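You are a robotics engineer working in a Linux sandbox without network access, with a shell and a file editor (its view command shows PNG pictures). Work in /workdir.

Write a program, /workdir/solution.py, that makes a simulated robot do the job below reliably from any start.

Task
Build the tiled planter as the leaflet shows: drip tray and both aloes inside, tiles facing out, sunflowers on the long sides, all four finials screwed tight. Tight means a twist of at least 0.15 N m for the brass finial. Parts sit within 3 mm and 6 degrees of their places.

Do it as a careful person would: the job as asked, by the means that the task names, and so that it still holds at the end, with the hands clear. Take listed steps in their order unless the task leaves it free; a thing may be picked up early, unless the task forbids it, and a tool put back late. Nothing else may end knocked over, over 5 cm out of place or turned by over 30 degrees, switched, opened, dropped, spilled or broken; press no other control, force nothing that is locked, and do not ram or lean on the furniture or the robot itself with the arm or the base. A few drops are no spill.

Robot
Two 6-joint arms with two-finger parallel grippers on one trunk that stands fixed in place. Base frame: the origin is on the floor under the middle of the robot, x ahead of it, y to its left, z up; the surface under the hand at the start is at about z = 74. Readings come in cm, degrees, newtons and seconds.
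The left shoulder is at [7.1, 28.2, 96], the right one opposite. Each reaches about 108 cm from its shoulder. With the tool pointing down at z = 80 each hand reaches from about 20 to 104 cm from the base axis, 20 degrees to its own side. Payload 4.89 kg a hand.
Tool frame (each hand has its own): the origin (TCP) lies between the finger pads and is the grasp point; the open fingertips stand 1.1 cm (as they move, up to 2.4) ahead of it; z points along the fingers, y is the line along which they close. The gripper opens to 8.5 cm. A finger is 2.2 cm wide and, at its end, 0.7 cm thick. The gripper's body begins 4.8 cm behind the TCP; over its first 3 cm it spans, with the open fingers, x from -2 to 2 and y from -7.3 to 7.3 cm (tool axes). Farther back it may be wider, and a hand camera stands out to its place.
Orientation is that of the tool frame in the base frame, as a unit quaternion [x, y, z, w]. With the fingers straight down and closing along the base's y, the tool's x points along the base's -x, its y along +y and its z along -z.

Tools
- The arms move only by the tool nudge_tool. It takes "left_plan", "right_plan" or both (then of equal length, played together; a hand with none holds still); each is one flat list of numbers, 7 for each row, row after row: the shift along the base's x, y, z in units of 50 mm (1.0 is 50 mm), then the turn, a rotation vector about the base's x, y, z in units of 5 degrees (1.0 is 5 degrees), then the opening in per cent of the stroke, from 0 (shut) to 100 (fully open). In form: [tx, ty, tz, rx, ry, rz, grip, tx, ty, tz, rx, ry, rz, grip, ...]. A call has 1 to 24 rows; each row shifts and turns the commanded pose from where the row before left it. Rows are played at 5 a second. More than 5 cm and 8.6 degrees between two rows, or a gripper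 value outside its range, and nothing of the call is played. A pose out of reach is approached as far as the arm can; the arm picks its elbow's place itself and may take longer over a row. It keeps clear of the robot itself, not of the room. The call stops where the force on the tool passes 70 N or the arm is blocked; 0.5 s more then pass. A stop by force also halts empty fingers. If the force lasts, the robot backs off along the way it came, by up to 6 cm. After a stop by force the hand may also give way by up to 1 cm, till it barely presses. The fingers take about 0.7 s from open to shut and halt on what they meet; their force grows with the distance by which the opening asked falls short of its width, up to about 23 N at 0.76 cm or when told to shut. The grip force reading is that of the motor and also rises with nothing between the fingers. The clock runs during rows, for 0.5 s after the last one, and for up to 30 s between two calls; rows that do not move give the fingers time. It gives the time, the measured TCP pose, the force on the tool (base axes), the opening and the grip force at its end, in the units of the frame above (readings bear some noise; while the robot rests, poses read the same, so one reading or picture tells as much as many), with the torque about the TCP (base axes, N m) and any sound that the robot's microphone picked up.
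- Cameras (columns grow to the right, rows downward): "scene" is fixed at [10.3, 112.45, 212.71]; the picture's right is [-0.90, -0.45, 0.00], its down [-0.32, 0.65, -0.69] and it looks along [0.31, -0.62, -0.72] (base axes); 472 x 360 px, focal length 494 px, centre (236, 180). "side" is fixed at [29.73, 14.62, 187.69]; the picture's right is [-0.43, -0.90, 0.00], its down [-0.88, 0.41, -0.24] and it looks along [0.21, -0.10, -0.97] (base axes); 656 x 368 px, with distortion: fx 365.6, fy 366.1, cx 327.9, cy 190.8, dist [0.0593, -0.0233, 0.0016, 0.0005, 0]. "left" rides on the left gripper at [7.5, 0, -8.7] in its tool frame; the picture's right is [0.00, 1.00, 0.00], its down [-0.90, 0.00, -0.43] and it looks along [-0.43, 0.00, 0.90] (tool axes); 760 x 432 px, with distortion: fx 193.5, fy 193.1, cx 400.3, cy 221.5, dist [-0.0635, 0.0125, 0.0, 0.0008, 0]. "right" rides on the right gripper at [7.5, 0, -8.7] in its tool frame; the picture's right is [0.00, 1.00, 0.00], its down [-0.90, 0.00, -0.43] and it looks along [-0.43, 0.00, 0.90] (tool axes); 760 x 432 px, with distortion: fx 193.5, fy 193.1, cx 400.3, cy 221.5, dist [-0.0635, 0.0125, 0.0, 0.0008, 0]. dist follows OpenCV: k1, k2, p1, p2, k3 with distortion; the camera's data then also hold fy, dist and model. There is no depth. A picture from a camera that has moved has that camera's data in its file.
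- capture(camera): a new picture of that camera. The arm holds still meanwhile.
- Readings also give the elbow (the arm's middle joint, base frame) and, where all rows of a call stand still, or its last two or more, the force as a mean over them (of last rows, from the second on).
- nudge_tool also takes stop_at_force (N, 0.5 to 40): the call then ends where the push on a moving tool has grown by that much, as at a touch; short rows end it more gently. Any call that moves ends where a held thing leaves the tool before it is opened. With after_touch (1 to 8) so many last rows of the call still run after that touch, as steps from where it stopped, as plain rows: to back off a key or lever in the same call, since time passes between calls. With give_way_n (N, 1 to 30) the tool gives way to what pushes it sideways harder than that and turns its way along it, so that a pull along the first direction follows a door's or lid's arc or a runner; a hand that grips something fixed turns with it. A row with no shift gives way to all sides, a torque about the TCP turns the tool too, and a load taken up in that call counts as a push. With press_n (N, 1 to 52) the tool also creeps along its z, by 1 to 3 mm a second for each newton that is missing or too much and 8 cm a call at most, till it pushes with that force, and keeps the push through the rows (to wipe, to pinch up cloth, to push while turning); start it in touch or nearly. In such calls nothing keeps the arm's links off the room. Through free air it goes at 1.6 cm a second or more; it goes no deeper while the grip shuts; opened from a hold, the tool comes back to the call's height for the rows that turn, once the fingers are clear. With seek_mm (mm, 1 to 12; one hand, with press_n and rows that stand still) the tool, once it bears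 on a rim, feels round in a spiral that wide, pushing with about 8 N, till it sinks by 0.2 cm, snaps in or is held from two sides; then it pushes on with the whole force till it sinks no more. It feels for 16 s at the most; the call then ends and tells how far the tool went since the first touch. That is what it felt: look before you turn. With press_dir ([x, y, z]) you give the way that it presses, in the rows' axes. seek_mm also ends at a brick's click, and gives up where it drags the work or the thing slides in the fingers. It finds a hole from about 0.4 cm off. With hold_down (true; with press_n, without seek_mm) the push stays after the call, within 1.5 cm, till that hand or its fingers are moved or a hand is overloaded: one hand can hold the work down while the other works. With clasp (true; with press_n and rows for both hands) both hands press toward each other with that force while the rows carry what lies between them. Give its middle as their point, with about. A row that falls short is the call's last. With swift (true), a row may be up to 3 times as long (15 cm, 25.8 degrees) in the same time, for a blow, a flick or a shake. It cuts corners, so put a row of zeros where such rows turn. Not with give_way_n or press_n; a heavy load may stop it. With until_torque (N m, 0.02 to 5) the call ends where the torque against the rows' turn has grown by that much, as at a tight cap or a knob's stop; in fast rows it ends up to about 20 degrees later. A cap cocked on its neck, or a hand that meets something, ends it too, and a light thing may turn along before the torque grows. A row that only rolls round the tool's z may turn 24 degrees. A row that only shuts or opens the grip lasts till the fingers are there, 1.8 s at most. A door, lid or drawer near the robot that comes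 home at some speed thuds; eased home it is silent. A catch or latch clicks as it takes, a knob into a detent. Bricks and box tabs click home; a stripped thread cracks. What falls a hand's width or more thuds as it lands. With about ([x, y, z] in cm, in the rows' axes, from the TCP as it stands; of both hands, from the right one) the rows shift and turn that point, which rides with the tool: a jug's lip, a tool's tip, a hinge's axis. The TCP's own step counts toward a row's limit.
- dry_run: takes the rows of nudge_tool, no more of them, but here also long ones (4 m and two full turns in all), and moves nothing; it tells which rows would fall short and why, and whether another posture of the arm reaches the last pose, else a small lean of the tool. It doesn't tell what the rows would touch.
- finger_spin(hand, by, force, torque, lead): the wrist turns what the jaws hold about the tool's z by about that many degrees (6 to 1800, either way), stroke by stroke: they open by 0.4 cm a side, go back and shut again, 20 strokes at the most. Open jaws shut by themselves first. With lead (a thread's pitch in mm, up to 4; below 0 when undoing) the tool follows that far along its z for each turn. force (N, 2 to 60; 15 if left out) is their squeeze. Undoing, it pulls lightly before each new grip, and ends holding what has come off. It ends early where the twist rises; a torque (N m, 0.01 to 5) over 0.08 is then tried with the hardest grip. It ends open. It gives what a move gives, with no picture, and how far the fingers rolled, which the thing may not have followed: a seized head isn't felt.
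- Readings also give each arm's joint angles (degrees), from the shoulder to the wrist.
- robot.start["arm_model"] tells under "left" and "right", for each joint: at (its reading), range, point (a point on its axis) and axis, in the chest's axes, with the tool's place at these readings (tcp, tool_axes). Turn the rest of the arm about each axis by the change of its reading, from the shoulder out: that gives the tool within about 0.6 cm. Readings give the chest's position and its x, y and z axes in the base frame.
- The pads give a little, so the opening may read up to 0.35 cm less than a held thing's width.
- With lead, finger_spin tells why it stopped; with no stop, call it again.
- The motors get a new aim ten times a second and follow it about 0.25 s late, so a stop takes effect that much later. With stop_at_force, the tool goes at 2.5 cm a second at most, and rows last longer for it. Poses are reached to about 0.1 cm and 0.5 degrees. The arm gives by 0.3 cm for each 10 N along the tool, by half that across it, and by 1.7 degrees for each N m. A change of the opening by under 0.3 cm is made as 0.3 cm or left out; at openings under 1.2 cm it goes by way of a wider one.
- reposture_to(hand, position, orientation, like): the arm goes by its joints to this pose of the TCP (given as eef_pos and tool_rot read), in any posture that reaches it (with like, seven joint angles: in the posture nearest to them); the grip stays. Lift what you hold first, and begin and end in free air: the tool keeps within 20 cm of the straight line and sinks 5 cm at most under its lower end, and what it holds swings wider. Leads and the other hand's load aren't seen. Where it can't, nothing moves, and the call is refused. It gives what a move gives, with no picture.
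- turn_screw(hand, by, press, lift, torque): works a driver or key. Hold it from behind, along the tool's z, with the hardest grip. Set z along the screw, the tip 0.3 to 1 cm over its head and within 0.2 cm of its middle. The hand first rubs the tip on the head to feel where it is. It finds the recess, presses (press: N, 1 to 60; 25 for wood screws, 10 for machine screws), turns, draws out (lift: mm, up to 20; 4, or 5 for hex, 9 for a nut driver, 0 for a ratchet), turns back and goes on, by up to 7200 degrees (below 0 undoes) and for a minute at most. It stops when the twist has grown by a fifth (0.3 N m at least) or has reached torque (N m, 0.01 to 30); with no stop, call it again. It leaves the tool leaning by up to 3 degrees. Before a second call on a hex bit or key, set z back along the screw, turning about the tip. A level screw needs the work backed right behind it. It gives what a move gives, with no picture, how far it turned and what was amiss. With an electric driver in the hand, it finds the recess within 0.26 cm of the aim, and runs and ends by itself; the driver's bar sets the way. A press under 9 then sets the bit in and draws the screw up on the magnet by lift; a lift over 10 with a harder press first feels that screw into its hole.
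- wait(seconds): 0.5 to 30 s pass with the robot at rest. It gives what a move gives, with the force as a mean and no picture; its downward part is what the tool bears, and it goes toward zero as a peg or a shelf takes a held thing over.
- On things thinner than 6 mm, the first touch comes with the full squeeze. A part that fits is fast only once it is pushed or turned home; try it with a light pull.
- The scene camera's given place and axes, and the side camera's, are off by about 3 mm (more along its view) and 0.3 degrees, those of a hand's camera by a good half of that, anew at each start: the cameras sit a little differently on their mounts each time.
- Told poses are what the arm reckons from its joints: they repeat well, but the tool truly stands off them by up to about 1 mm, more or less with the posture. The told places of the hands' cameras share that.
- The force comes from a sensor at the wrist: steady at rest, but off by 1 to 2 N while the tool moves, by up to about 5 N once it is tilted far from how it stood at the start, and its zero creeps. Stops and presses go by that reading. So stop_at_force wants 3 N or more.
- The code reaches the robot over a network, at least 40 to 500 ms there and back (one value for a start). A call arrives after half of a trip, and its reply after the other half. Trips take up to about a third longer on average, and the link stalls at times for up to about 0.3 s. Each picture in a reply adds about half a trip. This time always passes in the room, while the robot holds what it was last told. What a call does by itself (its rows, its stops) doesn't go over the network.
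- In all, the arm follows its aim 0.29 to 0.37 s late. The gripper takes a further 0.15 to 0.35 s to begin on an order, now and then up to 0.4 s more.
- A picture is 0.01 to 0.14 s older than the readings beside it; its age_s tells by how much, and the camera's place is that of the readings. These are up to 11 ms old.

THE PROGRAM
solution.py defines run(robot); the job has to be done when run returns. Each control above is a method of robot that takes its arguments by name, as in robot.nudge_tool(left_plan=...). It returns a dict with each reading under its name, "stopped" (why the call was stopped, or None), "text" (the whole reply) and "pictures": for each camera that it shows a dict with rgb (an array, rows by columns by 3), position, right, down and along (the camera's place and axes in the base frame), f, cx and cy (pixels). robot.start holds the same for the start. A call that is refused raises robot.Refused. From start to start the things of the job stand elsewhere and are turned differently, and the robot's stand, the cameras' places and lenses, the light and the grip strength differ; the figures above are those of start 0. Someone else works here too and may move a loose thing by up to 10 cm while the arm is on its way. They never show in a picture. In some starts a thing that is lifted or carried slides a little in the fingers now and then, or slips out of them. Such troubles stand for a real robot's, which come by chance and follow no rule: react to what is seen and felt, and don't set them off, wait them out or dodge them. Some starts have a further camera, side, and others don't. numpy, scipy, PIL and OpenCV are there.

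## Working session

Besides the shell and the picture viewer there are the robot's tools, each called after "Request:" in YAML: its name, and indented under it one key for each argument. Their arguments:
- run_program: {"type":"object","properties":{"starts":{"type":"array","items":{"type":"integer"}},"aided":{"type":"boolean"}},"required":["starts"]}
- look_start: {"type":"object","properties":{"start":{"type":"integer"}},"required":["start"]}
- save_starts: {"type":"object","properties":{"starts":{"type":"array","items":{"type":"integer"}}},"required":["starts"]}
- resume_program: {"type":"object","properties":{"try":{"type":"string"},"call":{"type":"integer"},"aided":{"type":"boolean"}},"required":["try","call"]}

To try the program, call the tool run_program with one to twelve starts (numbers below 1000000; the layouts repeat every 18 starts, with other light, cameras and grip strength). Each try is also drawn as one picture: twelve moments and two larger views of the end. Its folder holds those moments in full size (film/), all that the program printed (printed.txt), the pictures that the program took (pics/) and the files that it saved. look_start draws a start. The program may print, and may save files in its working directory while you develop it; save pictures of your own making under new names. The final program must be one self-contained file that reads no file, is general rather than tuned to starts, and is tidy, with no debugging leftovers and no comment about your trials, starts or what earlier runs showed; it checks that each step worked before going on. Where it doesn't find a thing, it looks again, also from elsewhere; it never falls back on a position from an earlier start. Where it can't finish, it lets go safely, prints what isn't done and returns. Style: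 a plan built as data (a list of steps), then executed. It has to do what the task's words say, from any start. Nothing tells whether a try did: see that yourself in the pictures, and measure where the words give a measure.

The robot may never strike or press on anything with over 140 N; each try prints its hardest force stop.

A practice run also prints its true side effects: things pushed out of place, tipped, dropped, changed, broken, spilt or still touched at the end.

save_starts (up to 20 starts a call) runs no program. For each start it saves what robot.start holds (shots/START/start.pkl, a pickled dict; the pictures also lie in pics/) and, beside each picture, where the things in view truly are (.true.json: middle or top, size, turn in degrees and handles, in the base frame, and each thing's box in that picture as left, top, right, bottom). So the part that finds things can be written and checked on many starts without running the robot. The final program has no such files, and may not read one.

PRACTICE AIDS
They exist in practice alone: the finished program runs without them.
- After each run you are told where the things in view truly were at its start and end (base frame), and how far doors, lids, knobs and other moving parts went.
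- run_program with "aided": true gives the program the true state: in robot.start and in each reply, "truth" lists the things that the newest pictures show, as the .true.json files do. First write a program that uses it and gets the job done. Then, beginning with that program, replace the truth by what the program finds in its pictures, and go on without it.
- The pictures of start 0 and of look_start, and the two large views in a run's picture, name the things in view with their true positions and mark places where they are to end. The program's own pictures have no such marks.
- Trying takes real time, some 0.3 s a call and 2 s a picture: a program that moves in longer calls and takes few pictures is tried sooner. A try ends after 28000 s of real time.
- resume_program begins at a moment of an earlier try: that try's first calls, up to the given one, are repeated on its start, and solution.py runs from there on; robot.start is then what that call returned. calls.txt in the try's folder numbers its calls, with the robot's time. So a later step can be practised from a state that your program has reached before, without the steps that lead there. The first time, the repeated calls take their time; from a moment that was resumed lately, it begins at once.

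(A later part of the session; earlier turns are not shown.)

View /workdir/v/a.png

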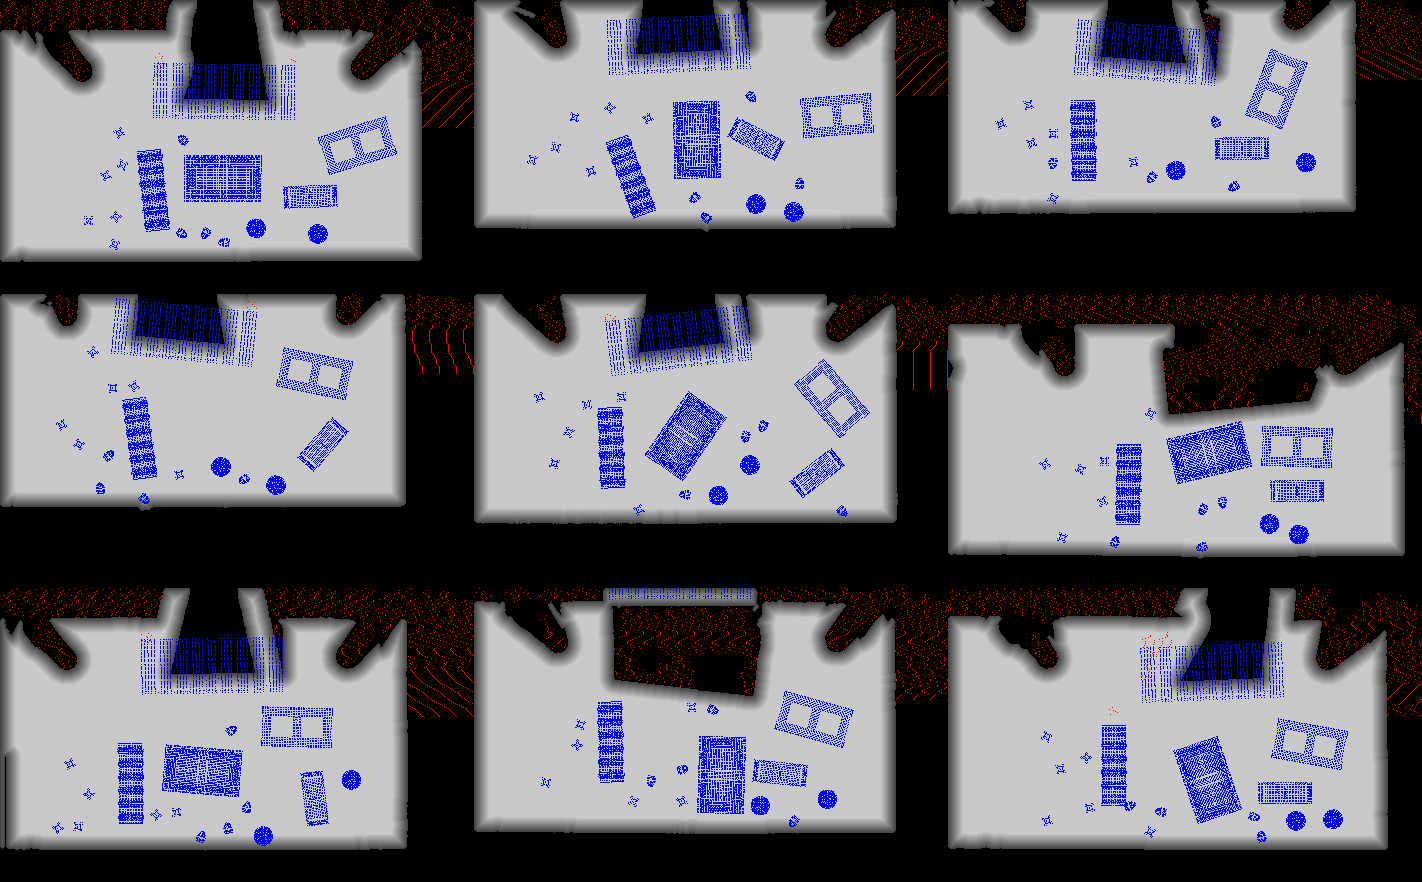

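```bash
cd /workdir && ls . src dev runs && cat src/00_head.py src/05_dev.py src/10_geometry.py
```

```text
.:
dev
pics
runs
shots
solution.py
src
start0
up.py
v

dev:
__pycache__
basic.py
c1.py
dim.py
f1.py
geo.py
ld.py
lib.py
log.txt
mount0.npy
sv.py
t1.py
t2.py
t3.py
t4.py
world0.pkl
world1.pkl
world2.pkl
world3.pkl
world4.pkl
world5.pkl
world6.pkl
world7.pkl
world8.pkl

runs:
002_start0
003_start0
004_start0
005_start0
006_start0
007_start0
008_start0
009_start0
009_start1
009_start2
009_start3
009_start4
009_start5
009_start6
009_start7
009_start8
010_start10
010_start11
010_start12
010_start13
010_start14
010_start15
010_start16
010_start17
010_start9

src:
00_head.py
05_dev.py
10_geometry.py
20_parts.py
30_vision.py
35_finding.py
"""Builds the tiled planter in the order of its leaflet.

The hand cameras find the parts by their shapes and colours. PLAN lists the steps. Each step looks
at its part, picks it up with a grasp that is free of collisions at both ends, measures the base,
lowers the part under a force stop and checks the result in a new picture.

Lengths are in cm, angles in degrees, and poses are 4 x 4 matrices.
"""

import functools
from collections import namedtuple

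import cv2
import numpy as np
from scipy import fft, ndimage
from scipy.spatial import ConvexHull, cKDTree
from scipy.spatial.transform import Rotation

import pickle, sys, time  # dev
_LEVEL, _T0, _STATE = [1], time.time(), {"calls": 0, "pics": 0}  # dev
def note(text, level=1):  # dev
    if level <= _LEVEL[0]: print(text)  # dev
    _LOG.write("[%d c%d p%d] %s\n" % (time.time() - _T0, _STATE["calls"], _STATE["pics"], text)); _LOG.flush()  # dev
_LOG = open("log.txt", "w")  # dev
def show(pose): return "%s%s" % (np.round(pose[:3, 3], 2).tolist(), np.round(rotation_vector(pose), 1).tolist())  # dev
# ---------------------------------------------------------------------------------------------
# Poses
# ---------------------------------------------------------------------------------------------

X, Y, UP = np.eye(3)


def shift(x=0.0, y=0.0, z=0.0):
    pose = np.eye(4)
    pose[:3, 3] = x, y, z
    return pose


def turn(x=0.0, y=0.0, z=0.0):
    """The pose for a rotation vector."""
    pose = np.eye(4)
    pose[:3, :3] = Rotation.from_rotvec([x, y, z], degrees=True).as_matrix()
    return pose


def placed(x, y, z, yaw=0.0):
    return shift(x, y, z) @ turn(z=yaw)


def inverse(pose):
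    back = np.eye(4)
    back[:3, :3] = pose[:3, :3].T
    back[:3, 3] = -pose[:3, :3].T @ pose[:3, 3]
    return back


def apply(pose, points):
    return np.asarray(points, float) @ pose[:3, :3].T + pose[:3, 3]


def nudged(pose, step):
    """The pose after a shift and a turn (six numbers) along its own axes."""
    return pose @ shift(*step[:3]) @ turn(*step[3:])


def rotation_vector(matrix):
    return Rotation.from_matrix(matrix[:3, :3]).as_rotvec(degrees=True)


def raised(pose, height):
    return shift(z=height) @ pose


def angle_between(one, other):
    return np.degrees(np.arccos(np.clip(np.sum(one * other, -1), -1, 1)))


def yaw_of(pose):
    return np.degrees(np.arctan2(pose[1, 0], pose[0, 0]))


def wrap(angle, period=360.0):
    return (angle + period / 2) % period - period / 2


def unit(vectors):
    vectors = np.asarray(vectors, float)
    return vectors / np.maximum(np.linalg.norm(vectors, axis=-1, keepdims=True), 1e-9)


def lattice(*axes):
    return np.stack(np.meshgrid(*axes, indexing="ij"), -1).reshape(-1, len(axes))


# ---------------------------------------------------------------------------------------------
# Shapes: unions of convex solids, with the edges that a camera sees on them
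# ---------------------------------------------------------------------------------------------

EDGE_STEP = 0.3


class Solid:
    """The convex hull of some corners. `drawn` tells whether its edges are looked for."""

    def __init__(self, corners, drawn=True):
        self.corners = np.asarray(corners, float)
        self.hull = ConvexHull(self.corners)
        self.planes = np.unique(np.round(self.hull.equations, 5), axis=0)
        self.middle = (self.corners.min(0) + self.corners.max(0)) / 2
        self.radius = np.linalg.norm(self.corners - self.middle, axis=1).max()
        self.drawn = drawn

    def edges(self):
        """Each edge as its two ends and the normals of its two faces."""
        normals = self.hull.equations[:, :3]
        for face, (corners, beside) in enumerate(zip(self.hull.simplices, self.hull.neighbors)):
            for k, other in enumerate(beside):
                if other > face and normals[face] @ normals[other] < 0.9999:
                    yield *self.corners[np.delete(corners, k)], normals[face], normals[other]

    def skin(self, step):
        """Points on the surface, about a step apart or closer."""
        patches = [self.corners]
        for a, b, c in self.corners[self.hull.simplices]:
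            count = int(max(map(np.linalg.norm, (b - a, c - a, c - b))) / step) + 1
            shares = lattice(*[np.linspace(0, 1, count + 1)] * 2)
            patches.append(a + shares[shares.sum(1) < 1.001] @ [b - a, c - a])
        return np.vstack(patches)

    def outline_points(self):
        return np.vstack([np.linspace(a, b, 2 + int(np.linalg.norm(b - a) / 2))
                          for a, b, _, _ in self.edges()])

    def distance(self, points):
        """Negative inside; outside it is the distance from the farthest face's plane."""
        return (points @ self.planes[:, :3].T + self.planes[:, 3]).max(-1)

    def crossed(self, points, eye, slack):
        """Whether the solid, shrunk by `slack`, lies between each point and the eye."""
        here = points @ self.planes[:, :3].T + self.planes[:, 3] + slack
        there = self.planes[:, :3] @ eye + self.planes[:, 3] + slack
        with np.errstate(divide="ignore", invalid="ignore"):
            at = here / (here - there)
        enter = np.where(here > 0, np.where(there > 0, 2.0, at), 0.0).max(1)
        leave = np.where(there > 0, np.where(here > 0, -1.0, at), 1.0).min(1)
        return enter < leave


def box(xs, ys, zs, drawn=True):
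    return Solid(lattice(xs, ys, zs), drawn)


def span(half, middle=0.0):
    return middle - half, middle + half


def band(side, near, far):
    """The range from `near` to `far` on the positive or the negative side."""
    return sorted((side * near, side * far))


def ring(radius, z, x=0.0, y=0.0, sides=24):
    angles = (np.arange(sides) + 0.5) * 2 * np.pi / sides
    return np.c_[x + radius * np.cos(angles), y + radius * np.sin(angles), np.full(sides, z)]


def turned(profile, x=0.0, y=0.0, sides=24, drawn=True):
    """A solid of revolution from pairs of radius and height."""
    return Solid(np.vstack([ring(r, z, x, y, sides) for r, z in profile]), drawn)


class Shape:
    """Solids, and marks: closed outlines on a face, each with that face's normal."""

    def __init__(self, solids, marks=()):
        self.solids = list(solids)
        rows = [row for solid in self.solids if solid.drawn for edge in solid.edges()
                for row in self._samples(*edge, sharp=edge[2] @ edge[3] < 0.8)]
        for outline, normal in marks:
            for a, b in zip(outline, np.roll(outline, 1, axis=0)):
                rows += self._samples(a, b, normal, normal, sharp=True)
        table = np.array(rows).reshape(-1, 14)
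        outward = table[:, :3] + 0.02 * unit(table[:, 6:9] + table[:, 9:12])
        touching = sum((solid.distance(outward) < 0.022).astype(int) for solid in self.solids)
        table = table[touching <= 1]
        self.points, self.tangents = table[:, :3], table[:, 3:6]
        self.faces = table[:, 6:9], table[:, 9:12]
        self.lengths, self.sharp = table[:, 12], table[:, 13] > 0
        self.corners = np.vstack([solid.corners for solid in self.solids])
        self.middle = (self.corners.min(0) + self.corners.max(0)) / 2
        self.radius = np.linalg.norm(self.corners - self.middle, axis=1).max()

    def skin(self):
        step = 0.5 if self.radius < 20 else 1.2
        points = np.vstack([solid.skin(step) for solid in self.solids])
        points = points[self.distance(points) > -0.02]
        points = points[np.argsort(-np.linalg.norm(points - self.middle, axis=1))]
        return points[np.unique(np.round(points / step), axis=0, return_index=True)[1]]

    @staticmethod
    def _samples(a, b, one, other, sharp):
        length = np.linalg.norm(b - a)
        count = max(1, round(length / EDGE_STEP))
        return [np.r_[a + (b - a) * (k + 0.5) / count, (b - a) / length, one, other,
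                      length / count / EDGE_STEP, sharp] for k in range(count)]

    def outline(self, eye):
        """Points, tangents and weights of the edges that face an eye (the shape's axes)."""
        sight = unit(eye - self.points)
        one, other = (np.einsum("ij,ij->i", face, sight) > 0 for face in self.faces)
        rim = one != other
        seen = np.where(self.sharp, one | other, rim)
        grazing = unit(np.cross(self.faces[0] + self.faces[1], sight))
        tangents = np.where(self.sharp[:, None], self.tangents, grazing)
        weights = self.lengths * np.where(rim, 1.0, 0.5)
        return self.points[seen], tangents[seen], weights[seen]

    def hides(self, points, eye, slack):
        hidden = np.zeros(len(points), bool)
        sight = unit(points - eye)
        for solid in self.solids:
            aside = np.linalg.norm(np.cross(solid.middle - eye, sight), axis=1)
            near = ~hidden & (aside < solid.radius + 0.3)
            if near.any():
                hidden[near] = solid.crossed(points[near], eye, slack)
        return hidden

    def distance(self, points):
        return np.min([solid.distance(points) for solid in self.solids], axis=0)


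class Body:
    """A shape at a pose."""

    def __init__(self, shape, pose):
        self.shape, self.pose = shape, pose

    @property
    def middle(self):
        return apply(self.pose, self.shape.middle)

    @property
    def corners(self):
        return apply(self.pose, self.shape.corners)

    @property
    def skin(self):
        return apply(self.pose, self.shape.skin)

    def hides(self, points, eye, slack):
        back = inverse(self.pose)
        return self.shape.hides(apply(back, points), apply(back, eye), slack)

    def distance(self, points):
        return self.shape.distance(apply(inverse(self.pose), points))
```

```bash
cd /workdir && cat src/20_parts.py
```

```text
# ---------------------------------------------------------------------------------------------
# The gripper, in the tool's axes
# ---------------------------------------------------------------------------------------------

STROKE = 8.53
PAD_HALF_WIDTH = 1.1
SIDES = (-1, 1)


def finger_joint(opening):
    """The y and z of the joint that carries a finger."""
    y = 5.02 - (STROKE - opening) / 2
    return y, np.sqrt(5.75 ** 2 - (y - 1.32) ** 2) - 7.75


def fingertip(opening):
    return finger_joint(opening)[1] + 4.45


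@functools.lru_cache(maxsize=None)
def gripper(opening):
    (y, z), tip, gap = finger_joint(opening), fingertip(opening), opening / 2
    outer = 6.0 + 1.4 * (opening / STROKE) ** 0.6
    knuckle = [(y - 0.6, z + 0.5), (y + 0.6, z + 0.9), (y + 2.5, z - 0.2), (outer, -6.5),
               (outer, -9.4), (0.7, -9.4), (0.7, -7.75)]
    solids = [box(span(2), span(3.5), (-9.5, -4.8), False)]
    for side in SIDES:
        solids += [box(span(PAD_HALF_WIDTH), band(side, gap, gap + 0.7), (tip - 3.75, tip), False),
                   box(span(1.2), band(side, gap + 0.6, gap + 1.3), (z, tip - 0.6), False),
                   Solid([(x, side * v, w) for x in span(2) for v, w in knuckle], False)]
    return Shape(solids)


HOUSING = Shape([turned([(3.9, -9.4), (4.6, -14), (4.6, -28)], sides=12, drawn=False),
                 box((3.0, 9.7), span(1.4), (-11.6, -8.1), False),
                 box((-5.7, -3.0), span(2), (-12.4, -8.1), False)])


# ---------------------------------------------------------------------------------------------
# The parts: origin in the middle of the foot, z up
# ---------------------------------------------------------------------------------------------

TABLE = 74.0
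ROD_X, ROD_Y = 9.15, 4.573
PLATE_TOP, SILL_TOP, ROD_TOP = 1.83, 2.32, 12.3
TRAY_FLOOR = 0.37
POST_HEIGHT, TILE_HEIGHT, FRAME_HEIGHT = 8.2, 7.6, 1.1
TILE_HALF_WIDTH, TILE_HALF_DEPTH = 3.77, 0.34
RACK_FLOOR = 0.8
SLOTS = (-10, -6, -2, 2, 6, 10)
RODS = [(i * ROD_X, j * ROD_Y) for i in (-1, 0, 1) for j in SIDES]
CORNER_RODS = [(x, y) for x, y in RODS if x]

# A way to rest on the table. `cue` is what gives the part away from above at these `heights`;
# turns by `period` look alike, and the fit is started from `starts` turns within it.
Stance = namedtuple("Stance", "pose cue heights period starts", defaults=(1,))

# The tool's pose in the part's axes. A grasp that `sags` serves only to slide the part.
Grasp = namedtuple("Grasp", "pose width cost sags")

# `turns` are the poses that map the part onto itself.
Kind = namedtuple("Kind", "name shape stances turns grasps", defaults=((np.eye(4),), ()))


def pinches(point, closing, width, depths, cost=0.0, sags=False):
    """Grasps from above at a point; `depths` gives for each lean its distance ahead of the TCP."""
    grasps = []
    for lean, depth in depths.items():
        for side in SIDES:
            for tilt in {lean, -lean}:
                pose = np.eye(4)
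                along = apply(turn(*closing * tilt), -UP)
                pose[:3, :3] = np.c_[np.cross(side * closing, along), side * closing, along]
                pose[:3, 3] = point - depth * along
                grasps.append(Grasp(pose, width, cost, sags))
    return grasps


def biting(bite, width, leans):
    """Depths at which the lowest corner of the pads comes `bite` below the grasped point."""
    return {lean: fingertip(width) - (bite - PAD_HALF_WIDTH * np.sin(np.radians(lean)))
            / np.cos(np.radians(lean)) for lean in leans}


def spun(count):
    return [turn(z=360 * k / count) for k in range(count)]


def about(point, pose):
    return shift(*point) @ pose @ shift(*-np.asarray(point, float))


def base_kind():
    solids = [box(span(11.44), span(6.88), (0.55, 1.02)),
              box(span(10.67), span(6.1), (PLATE_TOP - 0.3, PLATE_TOP)),
              box(span(10.4), span(5.8), (0.0, PLATE_TOP - 0.3), False)]
    sill = PLATE_TOP, SILL_TOP
    for j in SIDES:
        solids += [box(span(3.25, i * ROD_X / 2), span(0.93, j * ROD_Y), sill) for i in SIDES]
        solids += [box(span(0.93, j * ROD_X), span(3.25), sill)]
    solids += [turned([(0.26, PLATE_TOP), (0.26, ROD_TOP if x else 10.74)], x, y, 12)
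               for x, y in RODS]
    return Kind("base", Shape(solids), [Stance(np.eye(4), "edges", (0.9, 1.8, 2.2), 180)], spun(2),
                pinches((0, ROD_Y, 9.0), Y, 0.52, {0: 0.5, 12: 0.5, 24: 0.5}, sags=True))


def tray_kind():
    solids = [box(span(7.9), band(k, 2.98, 3.21), (0, 1.62)) for k in SIDES]
    solids += [box(band(k, 7.67, 7.9), span(2.98), (0, 1.62)) for k in SIDES]
    solids += [box(span(0.16, k * x), span(2.98), (0.15, 1.4)) for k in SIDES for x in (2.03, 7.14)]
    solids += [box(span(0.18), span(1.46), (0.15, 3.4)),
               box(span(7.67), span(2.98), (0, TRAY_FLOOR), False)]
    return Kind("tray", Shape(solids), [Stance(np.eye(4), "zinc", (0.3,), 180)], spun(2),
                pinches((0, 0, 2.4), X, 0.41, biting(1.1, 0.41, (0, 12, 24))))


def aloe_kind():
    shape = Shape([turned([(2.0, 0), (2.58, 5.45)]), turned([(2.8, 5.45), (2.8, 6.65)]),
                   turned([(2.15, 6.65), (2.15, 9.8), (1.2, 11.7), (0.4, 12.85)], 0, 0, 12, False)],
                  [(ring(2.28, 6.65), UP)])
    lying = shift(-3.5, 0, 2.0) @ turn(y=82.5)
    return Kind("aloe", shape, [Stance(np.eye(4), "plant", (1.0, 3.5, 6.0), 0),
                                Stance(lying, "plant", (2.6,), 360)], spun(24),
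                pinches((0, 0, 5.9), X, 5.6, {31: 1.4, 38: 1.4, 48: 1.2}))


def post_kind():
    tall = 0, POST_HEIGHT
    solids = [box(span(0.72), span(0.72), tall)]
    solids += [box(band(i, 0.44, 1.18), band(j, 0.44, 1.18), tall) for i in SIDES for j in SIDES]
    shape = Shape(solids, [(ring(0.467, POST_HEIGHT, sides=4), UP)])
    flip = about((0, 0, POST_HEIGHT / 2), turn(x=180))
    lying = shift(-POST_HEIGHT / 2, 0, 1.18) @ turn(y=90)
    grasps = pinches((0, 0, 7.0), X, 2.4, biting(1.0, 2.4, (0, 12, 24, 34)))
    grasps += pinches((0, 0, 6.0), X, 2.4, {45: 2.1}, cost=2)
    grasps += pinches((0, 0, POST_HEIGHT / 2), X, 2.4, {90: 1.5}, cost=2)
    return Kind("post", shape, [Stance(np.eye(4), "walnut", (1.5, 4.0, 6.5), 90, 3),
                                Stance(lying, "walnut", (1.5,), 180)],
                spun(4) + [flip @ pose for pose in spun(4)], grasps)


def tile_kind():
    """The painted face looks along -y."""
    shape = Shape([box(span(TILE_HALF_WIDTH), span(TILE_HALF_DEPTH), (0, TILE_HEIGHT))])
    lying = shift(0, -TILE_HEIGHT / 2, TILE_HALF_DEPTH) @ turn(x=-90)
    grasps = pinches((0, 0, 7.1), Y, 0.68, biting(0.9, 0.68, (0, 10, 20)))
    grasps += pinches((0, 0, 6.0), X, 7.56, {45: 2.35}, cost=3)
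    return Kind("tile", shape, [Stance(shift(z=RACK_FLOOR), "cream", (8.3,), 180),
                                Stance(lying, "edges", (0.6,), 90)],
                [about((0, 0, TILE_HEIGHT / 2), turn(y=90 * k)) for k in range(4)], grasps)


def frame_kind():
    tall = 0, FRAME_HEIGHT
    solids = [box(span(10.54), band(k, 3.3, 5.83), tall) for k in SIDES]
    solids += [box(xs, span(3.3), tall) for xs in (span(1.1), (8.03, 10.24), (-10.24, -8.03))]
    shape = Shape(solids, [(ring(0.32, FRAME_HEIGHT, x, y, 12), UP) for x, y in RODS])
    grasps = pinches((0, 0, 0.6), X, 2.2, {**biting(0.3, 2.2, (0,)), **biting(0.4, 2.2, (12, 22))})
    for point, closing, width in (((9.13, 0, 0.6), X, 2.2), ((4.5, 4.56, 0.6), Y, 2.53),
                                  ((-4.5, 4.56, 0.6), Y, 2.53)):
        grasps += pinches(point, closing, width, biting(0.4, width, (0, 15)), cost=2, sags=True)
    return Kind("frame", shape, [Stance(np.eye(4), "edges", (1.0,), 180)], spun(2), grasps)


COLLAR = 1.05


def finial_kind():
    shape = Shape([turned([(0.98, 0), (0.98, 0.22)], sides=16),
                   turned([(0.7, 0.22), (0.7, 0.56)], sides=8, drawn=False),
                   turned([(1.24, 0.56), (1.24, 1.55)], sides=16),
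                   turned([(1.1, 1.55), (0.97, 2.3), (0.48, 2.95), (0.08, 3.13)], sides=16)])
    lying = shift(-1.4, 0, 1.225) @ turn(y=90)
    grasps = pinches((0, 0, COLLAR), X, 2.48, {0: 1.75, 35: 2.08, 45: 2.08, 55: 2.08})
    grasps += pinches((0, 0, COLLAR), X, 2.48, {70: 1.8, 90: 1.5, 110: 1.8}, cost=1)
    return Kind("finial", shape, [Stance(lying, "brass", (1.2,), 360, 10),
                                  Stance(np.eye(4), "brass", (1.2,), 0)], spun(12), grasps)


def rack_kind():
    solids = [box(span(12), span(3.46), (0, RACK_FLOOR))]
    solids += [box(span(0.295, x + k * 0.725), span(3.46), (RACK_FLOOR, 2.6))
               for x in SLOTS for k in SIDES]
    return Kind("rack", Shape(solids), [])


def leaflet_kind():
    page = np.array([(0, -21.1, 0), (0, 21.1, 0), (14.8, 21.1, 26.4), (14.8, -21.1, 26.4)])
    sheet = Solid(np.vstack([page, page + 1.5 * X]), drawn=False)
    return Kind("leaflet", Shape([sheet], [(page, unit([-26.4, 0, 14.8]))]),
                [Stance(np.eye(4), "paper", (0.1,), 360)])


BASE, TRAY, ALOE, POST = base_kind(), tray_kind(), aloe_kind(), post_kind()
TILE, FRAME, FINIAL = tile_kind(), frame_kind(), finial_kind()
RACK, LEAFLET = rack_kind(), leaflet_kind()

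# Everything on the table, with how many there are, the most conspicuous first.
INVENTORY = [(LEAFLET, 1), (BASE, 1), (TRAY, 1), (ALOE, 2), (TILE, 6), (POST, 6), (FRAME, 1),
             (FINIAL, 4)]


class Thing(Body):
    """A thing of some kind. `seat` is its pose in the base's axes once it is built in."""

    def __init__(self, kind, pose):
        super().__init__(kind.shape, pose)
        self.kind = kind
        self.motif = None
        self.seat = None
        self.seen_closely = False

    @property
    def name(self):
        return f"{self.motif} {self.kind.name}" if self.motif else self.kind.name
```

```bash
cd /workdir && cat src/30_vision.py
```

```text
# ---------------------------------------------------------------------------------------------
# Pictures
# ---------------------------------------------------------------------------------------------

WOOD = 4.88, 0.31, 0.34


class View:
    """A picture with its camera. `mount` corrects the told camera pose; `screens` block the view."""

    def __init__(self, picture, mount=None, screens=()):
        self.rgb = np.asarray(picture["rgb"])
        left, _, right = np.linalg.svd(np.array([picture[k] for k in ("right", "down", "along")]).T)
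        self.told = shift(*picture["position"])
        self.told[:3, :3] = left @ right
        self.focal = np.array([picture["f"], picture.get("fy", picture["f"])])
        self.centre = np.array([picture["cx"], picture["cy"]]) - 0.5
        self.lens = np.asarray(picture.get("dist", np.zeros(5)), float)
        self.mount = np.eye(4) if mount is None else mount
        self.screened = self.cover(screens)
        logs = np.log(cv2.GaussianBlur(self.rgb.astype(np.float32), (0, 0), 0.6) + 25.0)
        red, green, blue = np.moveaxis(logs, -1, 0)
        self.tones = np.dstack([(red + green + blue) / 3, 1.6 * (red - green),
                                0.8 * ((red + green) / 2 - blue)])

    @property
    def pose(self):
        return self.told @ self.mount

    @property
    def eye(self):
        return self.pose[:3, 3]

    def project(self, points):
        """Pixels of points; those behind the camera or far to its side come out off the picture."""
        local = apply(inverse(self.pose), points)
        depth = np.maximum(local[..., 2], 1e-3)
        x, y = local[..., 0] / depth, local[..., 1] / depth
        k1, k2, p1, p2, k3 = self.lens
        r = np.minimum(x * x + y * y, 7.0)
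        gain = 1 + r * (k1 + r * (k2 + r * k3))
        bent = np.stack([x * gain + 2 * p1 * x * y + p2 * (r + 2 * x * x),
                         y * gain + 2 * p2 * x * y + p1 * (r + 2 * y * y)], -1)
        return np.clip(bent * self.focal + self.centre, -1e4, 1e4)

    def cover(self, bodies):
        """The mask of the pixels that bodies may cover."""
        mask = np.zeros(self.rgb.shape[:2], np.uint8)
        for body in bodies:
            for solid in body.shape.solids:
                points = apply(body.pose, solid.outline_points)
                points = points[(points - self.eye) @ self.pose[:3, 2] > 0.5]
                if len(points) > 2:
                    hull = cv2.convexHull(np.round(self.project(points)).astype(np.int32))
                    cv2.fillConvexPoly(mask, hull, 255)
        return cv2.dilate(mask, np.ones((5, 5), np.uint8))

    def shows(self, pixels, mask=None, border=2):
        """Whether pixels lie in the picture and off a mask, by default that of the screens."""
        size = np.array(self.rgb.shape[1::-1])
        inside = np.all((pixels >= border) & (pixels < size - 1 - border), axis=-1)
        return inside & (self.sample(self.screened if mask is None else mask, pixels) == 0)

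    def tints(self):
        """The tones, less those of the table's wood: brightness, redness and yellowness."""
        spots = lattice(np.arange(45, 100, 1.5), np.arange(-55, 55, 1.5), [TABLE])
        pixels = self.project(spots[unit(self.eye - spots)[:, 2] > 0.35])
        tones = self.sample(self.tones, pixels[self.shows(pixels)])
        wood = tones[(tones[:, 1] > 0.14) & (tones[:, 2] > 0.2)]
        return self.tones - np.median(wood if len(wood) > 20 else [WOOD], axis=0).astype(np.float32)

    @staticmethod
    def sample(image, pixels):
        flat = pixels.reshape(-1, 2).astype(np.float32)
        grid = np.pad(flat, ((0, 1024 - len(flat) % 1024), (0, 0))).reshape(-1, 1024, 2)
        values = cv2.remap(image, grid, None, cv2.INTER_LINEAR, borderMode=cv2.BORDER_REPLICATE)
        return values.reshape(-1, *image.shape[2:])[:len(flat)].reshape(
            *pixels.shape[:-1], *image.shape[2:])


# ---------------------------------------------------------------------------------------------
# Fitting shapes to the edges in pictures
# ---------------------------------------------------------------------------------------------

class Trace:
    """The visible edge points of a body in a view, and the picture's edges across each of them."""

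    PEAKS = 5
    FAINT = 0.035

    def __init__(self, body, view, reach, others=()):
        self.body, self.view = body, view
        eye = view.eye
        points, tangents, weights = body.shape.outline(apply(inverse(body.pose), eye))
        world = apply(body.pose, points)
        pixels = view.project(world)
        along = view.project(apply(body.pose, points + 0.01 * tangents)) - pixels
        seen = view.shows(pixels, border=4) & ~body.hides(world, eye, 0.02)
        for other in others:
            seen[seen] = ~other.hides(world[seen], eye, 0.03)
        self.points, self.pixels, along = points[seen], pixels[seen], along[seen]
        pitch = np.linalg.norm(along, axis=1) * EDGE_STEP / 0.01
        self.weights = weights[seen] * np.minimum(pitch / 3.0, 1.5)
        along = unit(along)
        self.across = along[:, ::-1] * [1, -1]
        self._find_edges(along, reach)

    def _find_edges(self, along, reach):
        steps = np.arange(-reach - 1.5, reach + 1.6, 0.5)
        line = self.pixels[:, None] + steps[:, None] * self.across[:, None]
        tones = sum(self.view.sample(self.view.tones, line + k * along[:, None])
                    for k in (-1.5, 0.0, 1.5)) / 3
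        slope = np.linalg.norm(tones[:, 3:] - tones[:, :-3], axis=-1)
        before, here, after = slope[:, :-2], slope[:, 1:-1], slope[:, 2:]
        peak = (here >= before) & (here > after)
        where = steps[1:-4] + 0.75 + 0.25 * (before - after) / np.minimum(
            before - 2 * here + after, -1e-9)
        strength = np.where(peak, here ** 2 / (here ** 2 + self.FAINT ** 2), 0.0)
        strength *= np.sqrt(here / np.maximum(slope.max(1, initial=0), 1e-6)[:, None])
        best = np.argsort(-strength, axis=1)[:, :self.PEAKS]
        self.offsets = np.take_along_axis(np.where(peak, where, 0.0), best, 1)
        self.strengths = np.take_along_axis(strength, best, 1)

    def moved(self):
        """How far each point has gone across its edge since the picture was searched."""
        pixels = self.view.project(apply(self.body.pose, self.points))
        return np.einsum("ij,ij->i", pixels - self.pixels, self.across)


class Freedom:
    """A pose that a fit may change. `spread` is the prior along `axes`; 0 holds an axis fast."""

    def __init__(self, holders, field, spread, axes=None):
        self.holders, self.field = holders, field
        first = getattr(holders[0], field)
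        self.axes = first if axes is None else axes
        self.offset = inverse(self.axes) @ first
        self.spread = np.asarray(spread, float)
        self.free = self.spread > 0
        self.size = int(self.free.sum())

    def set(self, values):
        step = np.zeros(6)
        step[self.free] = values * self.spread[self.free]
        pose = nudged(self.axes, step) @ self.offset
        for holder in self.holders:
            setattr(holder, self.field, pose)


class Fit:
    """Moves the free poses till the bodies' edges lie on the pictures' edges."""

    def __init__(self, pairs, freedoms, others=(), reach=(7, 3, 2), search=None):
        self.freedoms = freedoms
        self.values = np.zeros(sum(freedom.size for freedom in freedoms))
        self.score, self.support = 0.0, 0.0
        self.doubt = np.concatenate([freedom.spread[freedom.free] for freedom in freedoms])
        for count, width in enumerate(reach):
            self.traces = [Trace(body, view, width, [o for o in others if o is not body])
                           for body, view in pairs]
            if sum(len(trace.points) for trace in self.traces) < 12:
                return
            self._round(width, search if count == 0 else None)

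    def _set(self, values):
        ends = np.cumsum([freedom.size for freedom in self.freedoms])
        for freedom, end in zip(self.freedoms, ends):
            freedom.set(values[end - freedom.size:end])

    def _moved(self, values):
        self._set(values)
        return np.concatenate([trace.moved() for trace in self.traces])

    def _round(self, width, search):
        offsets, strengths, weights = (np.concatenate([getattr(t, name) for t in self.traces])
                                       for name in ("offsets", "strengths", "weights"))
        count = len(self.values)
        slopes = np.stack([self._moved(self.values + 0.01 * row) / 0.01 for row in np.eye(count)], 1)

        def agreement(step, blur):
            misses = offsets - (slopes @ step)[:, None]
            return strengths * np.exp(-0.5 * (misses / blur) ** 2)

        step = np.zeros(count)
        if search is not None:
            step = max(search, key=lambda s: weights @ agreement(s, 1.1).max(1))
        widest = 1.2 if search is not None else max(width / 2.5, 0.7)
        for blur in np.geomspace(widest, 0.6, 12):
            shares = agreement(step, blur)
            shares /= shares.sum(1, keepdims=True) + 0.25
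            shares *= weights[:, None] / (blur ** 2 + 0.6)
            normal = slopes.T @ (slopes * shares.sum(1)[:, None]) + np.eye(count)
            step = np.linalg.solve(normal, slopes.T @ (shares * offsets).sum(1) - self.values)
        self.support = weights.sum()
        self.score = weights @ agreement(step, 0.7).max(1) / self.support
        spread = np.concatenate([freedom.spread[freedom.free] for freedom in self.freedoms])
        self.doubt = np.sqrt(np.diag(np.linalg.inv(normal))) * spread
        self.values = self.values + step
        self._set(self.values)
```

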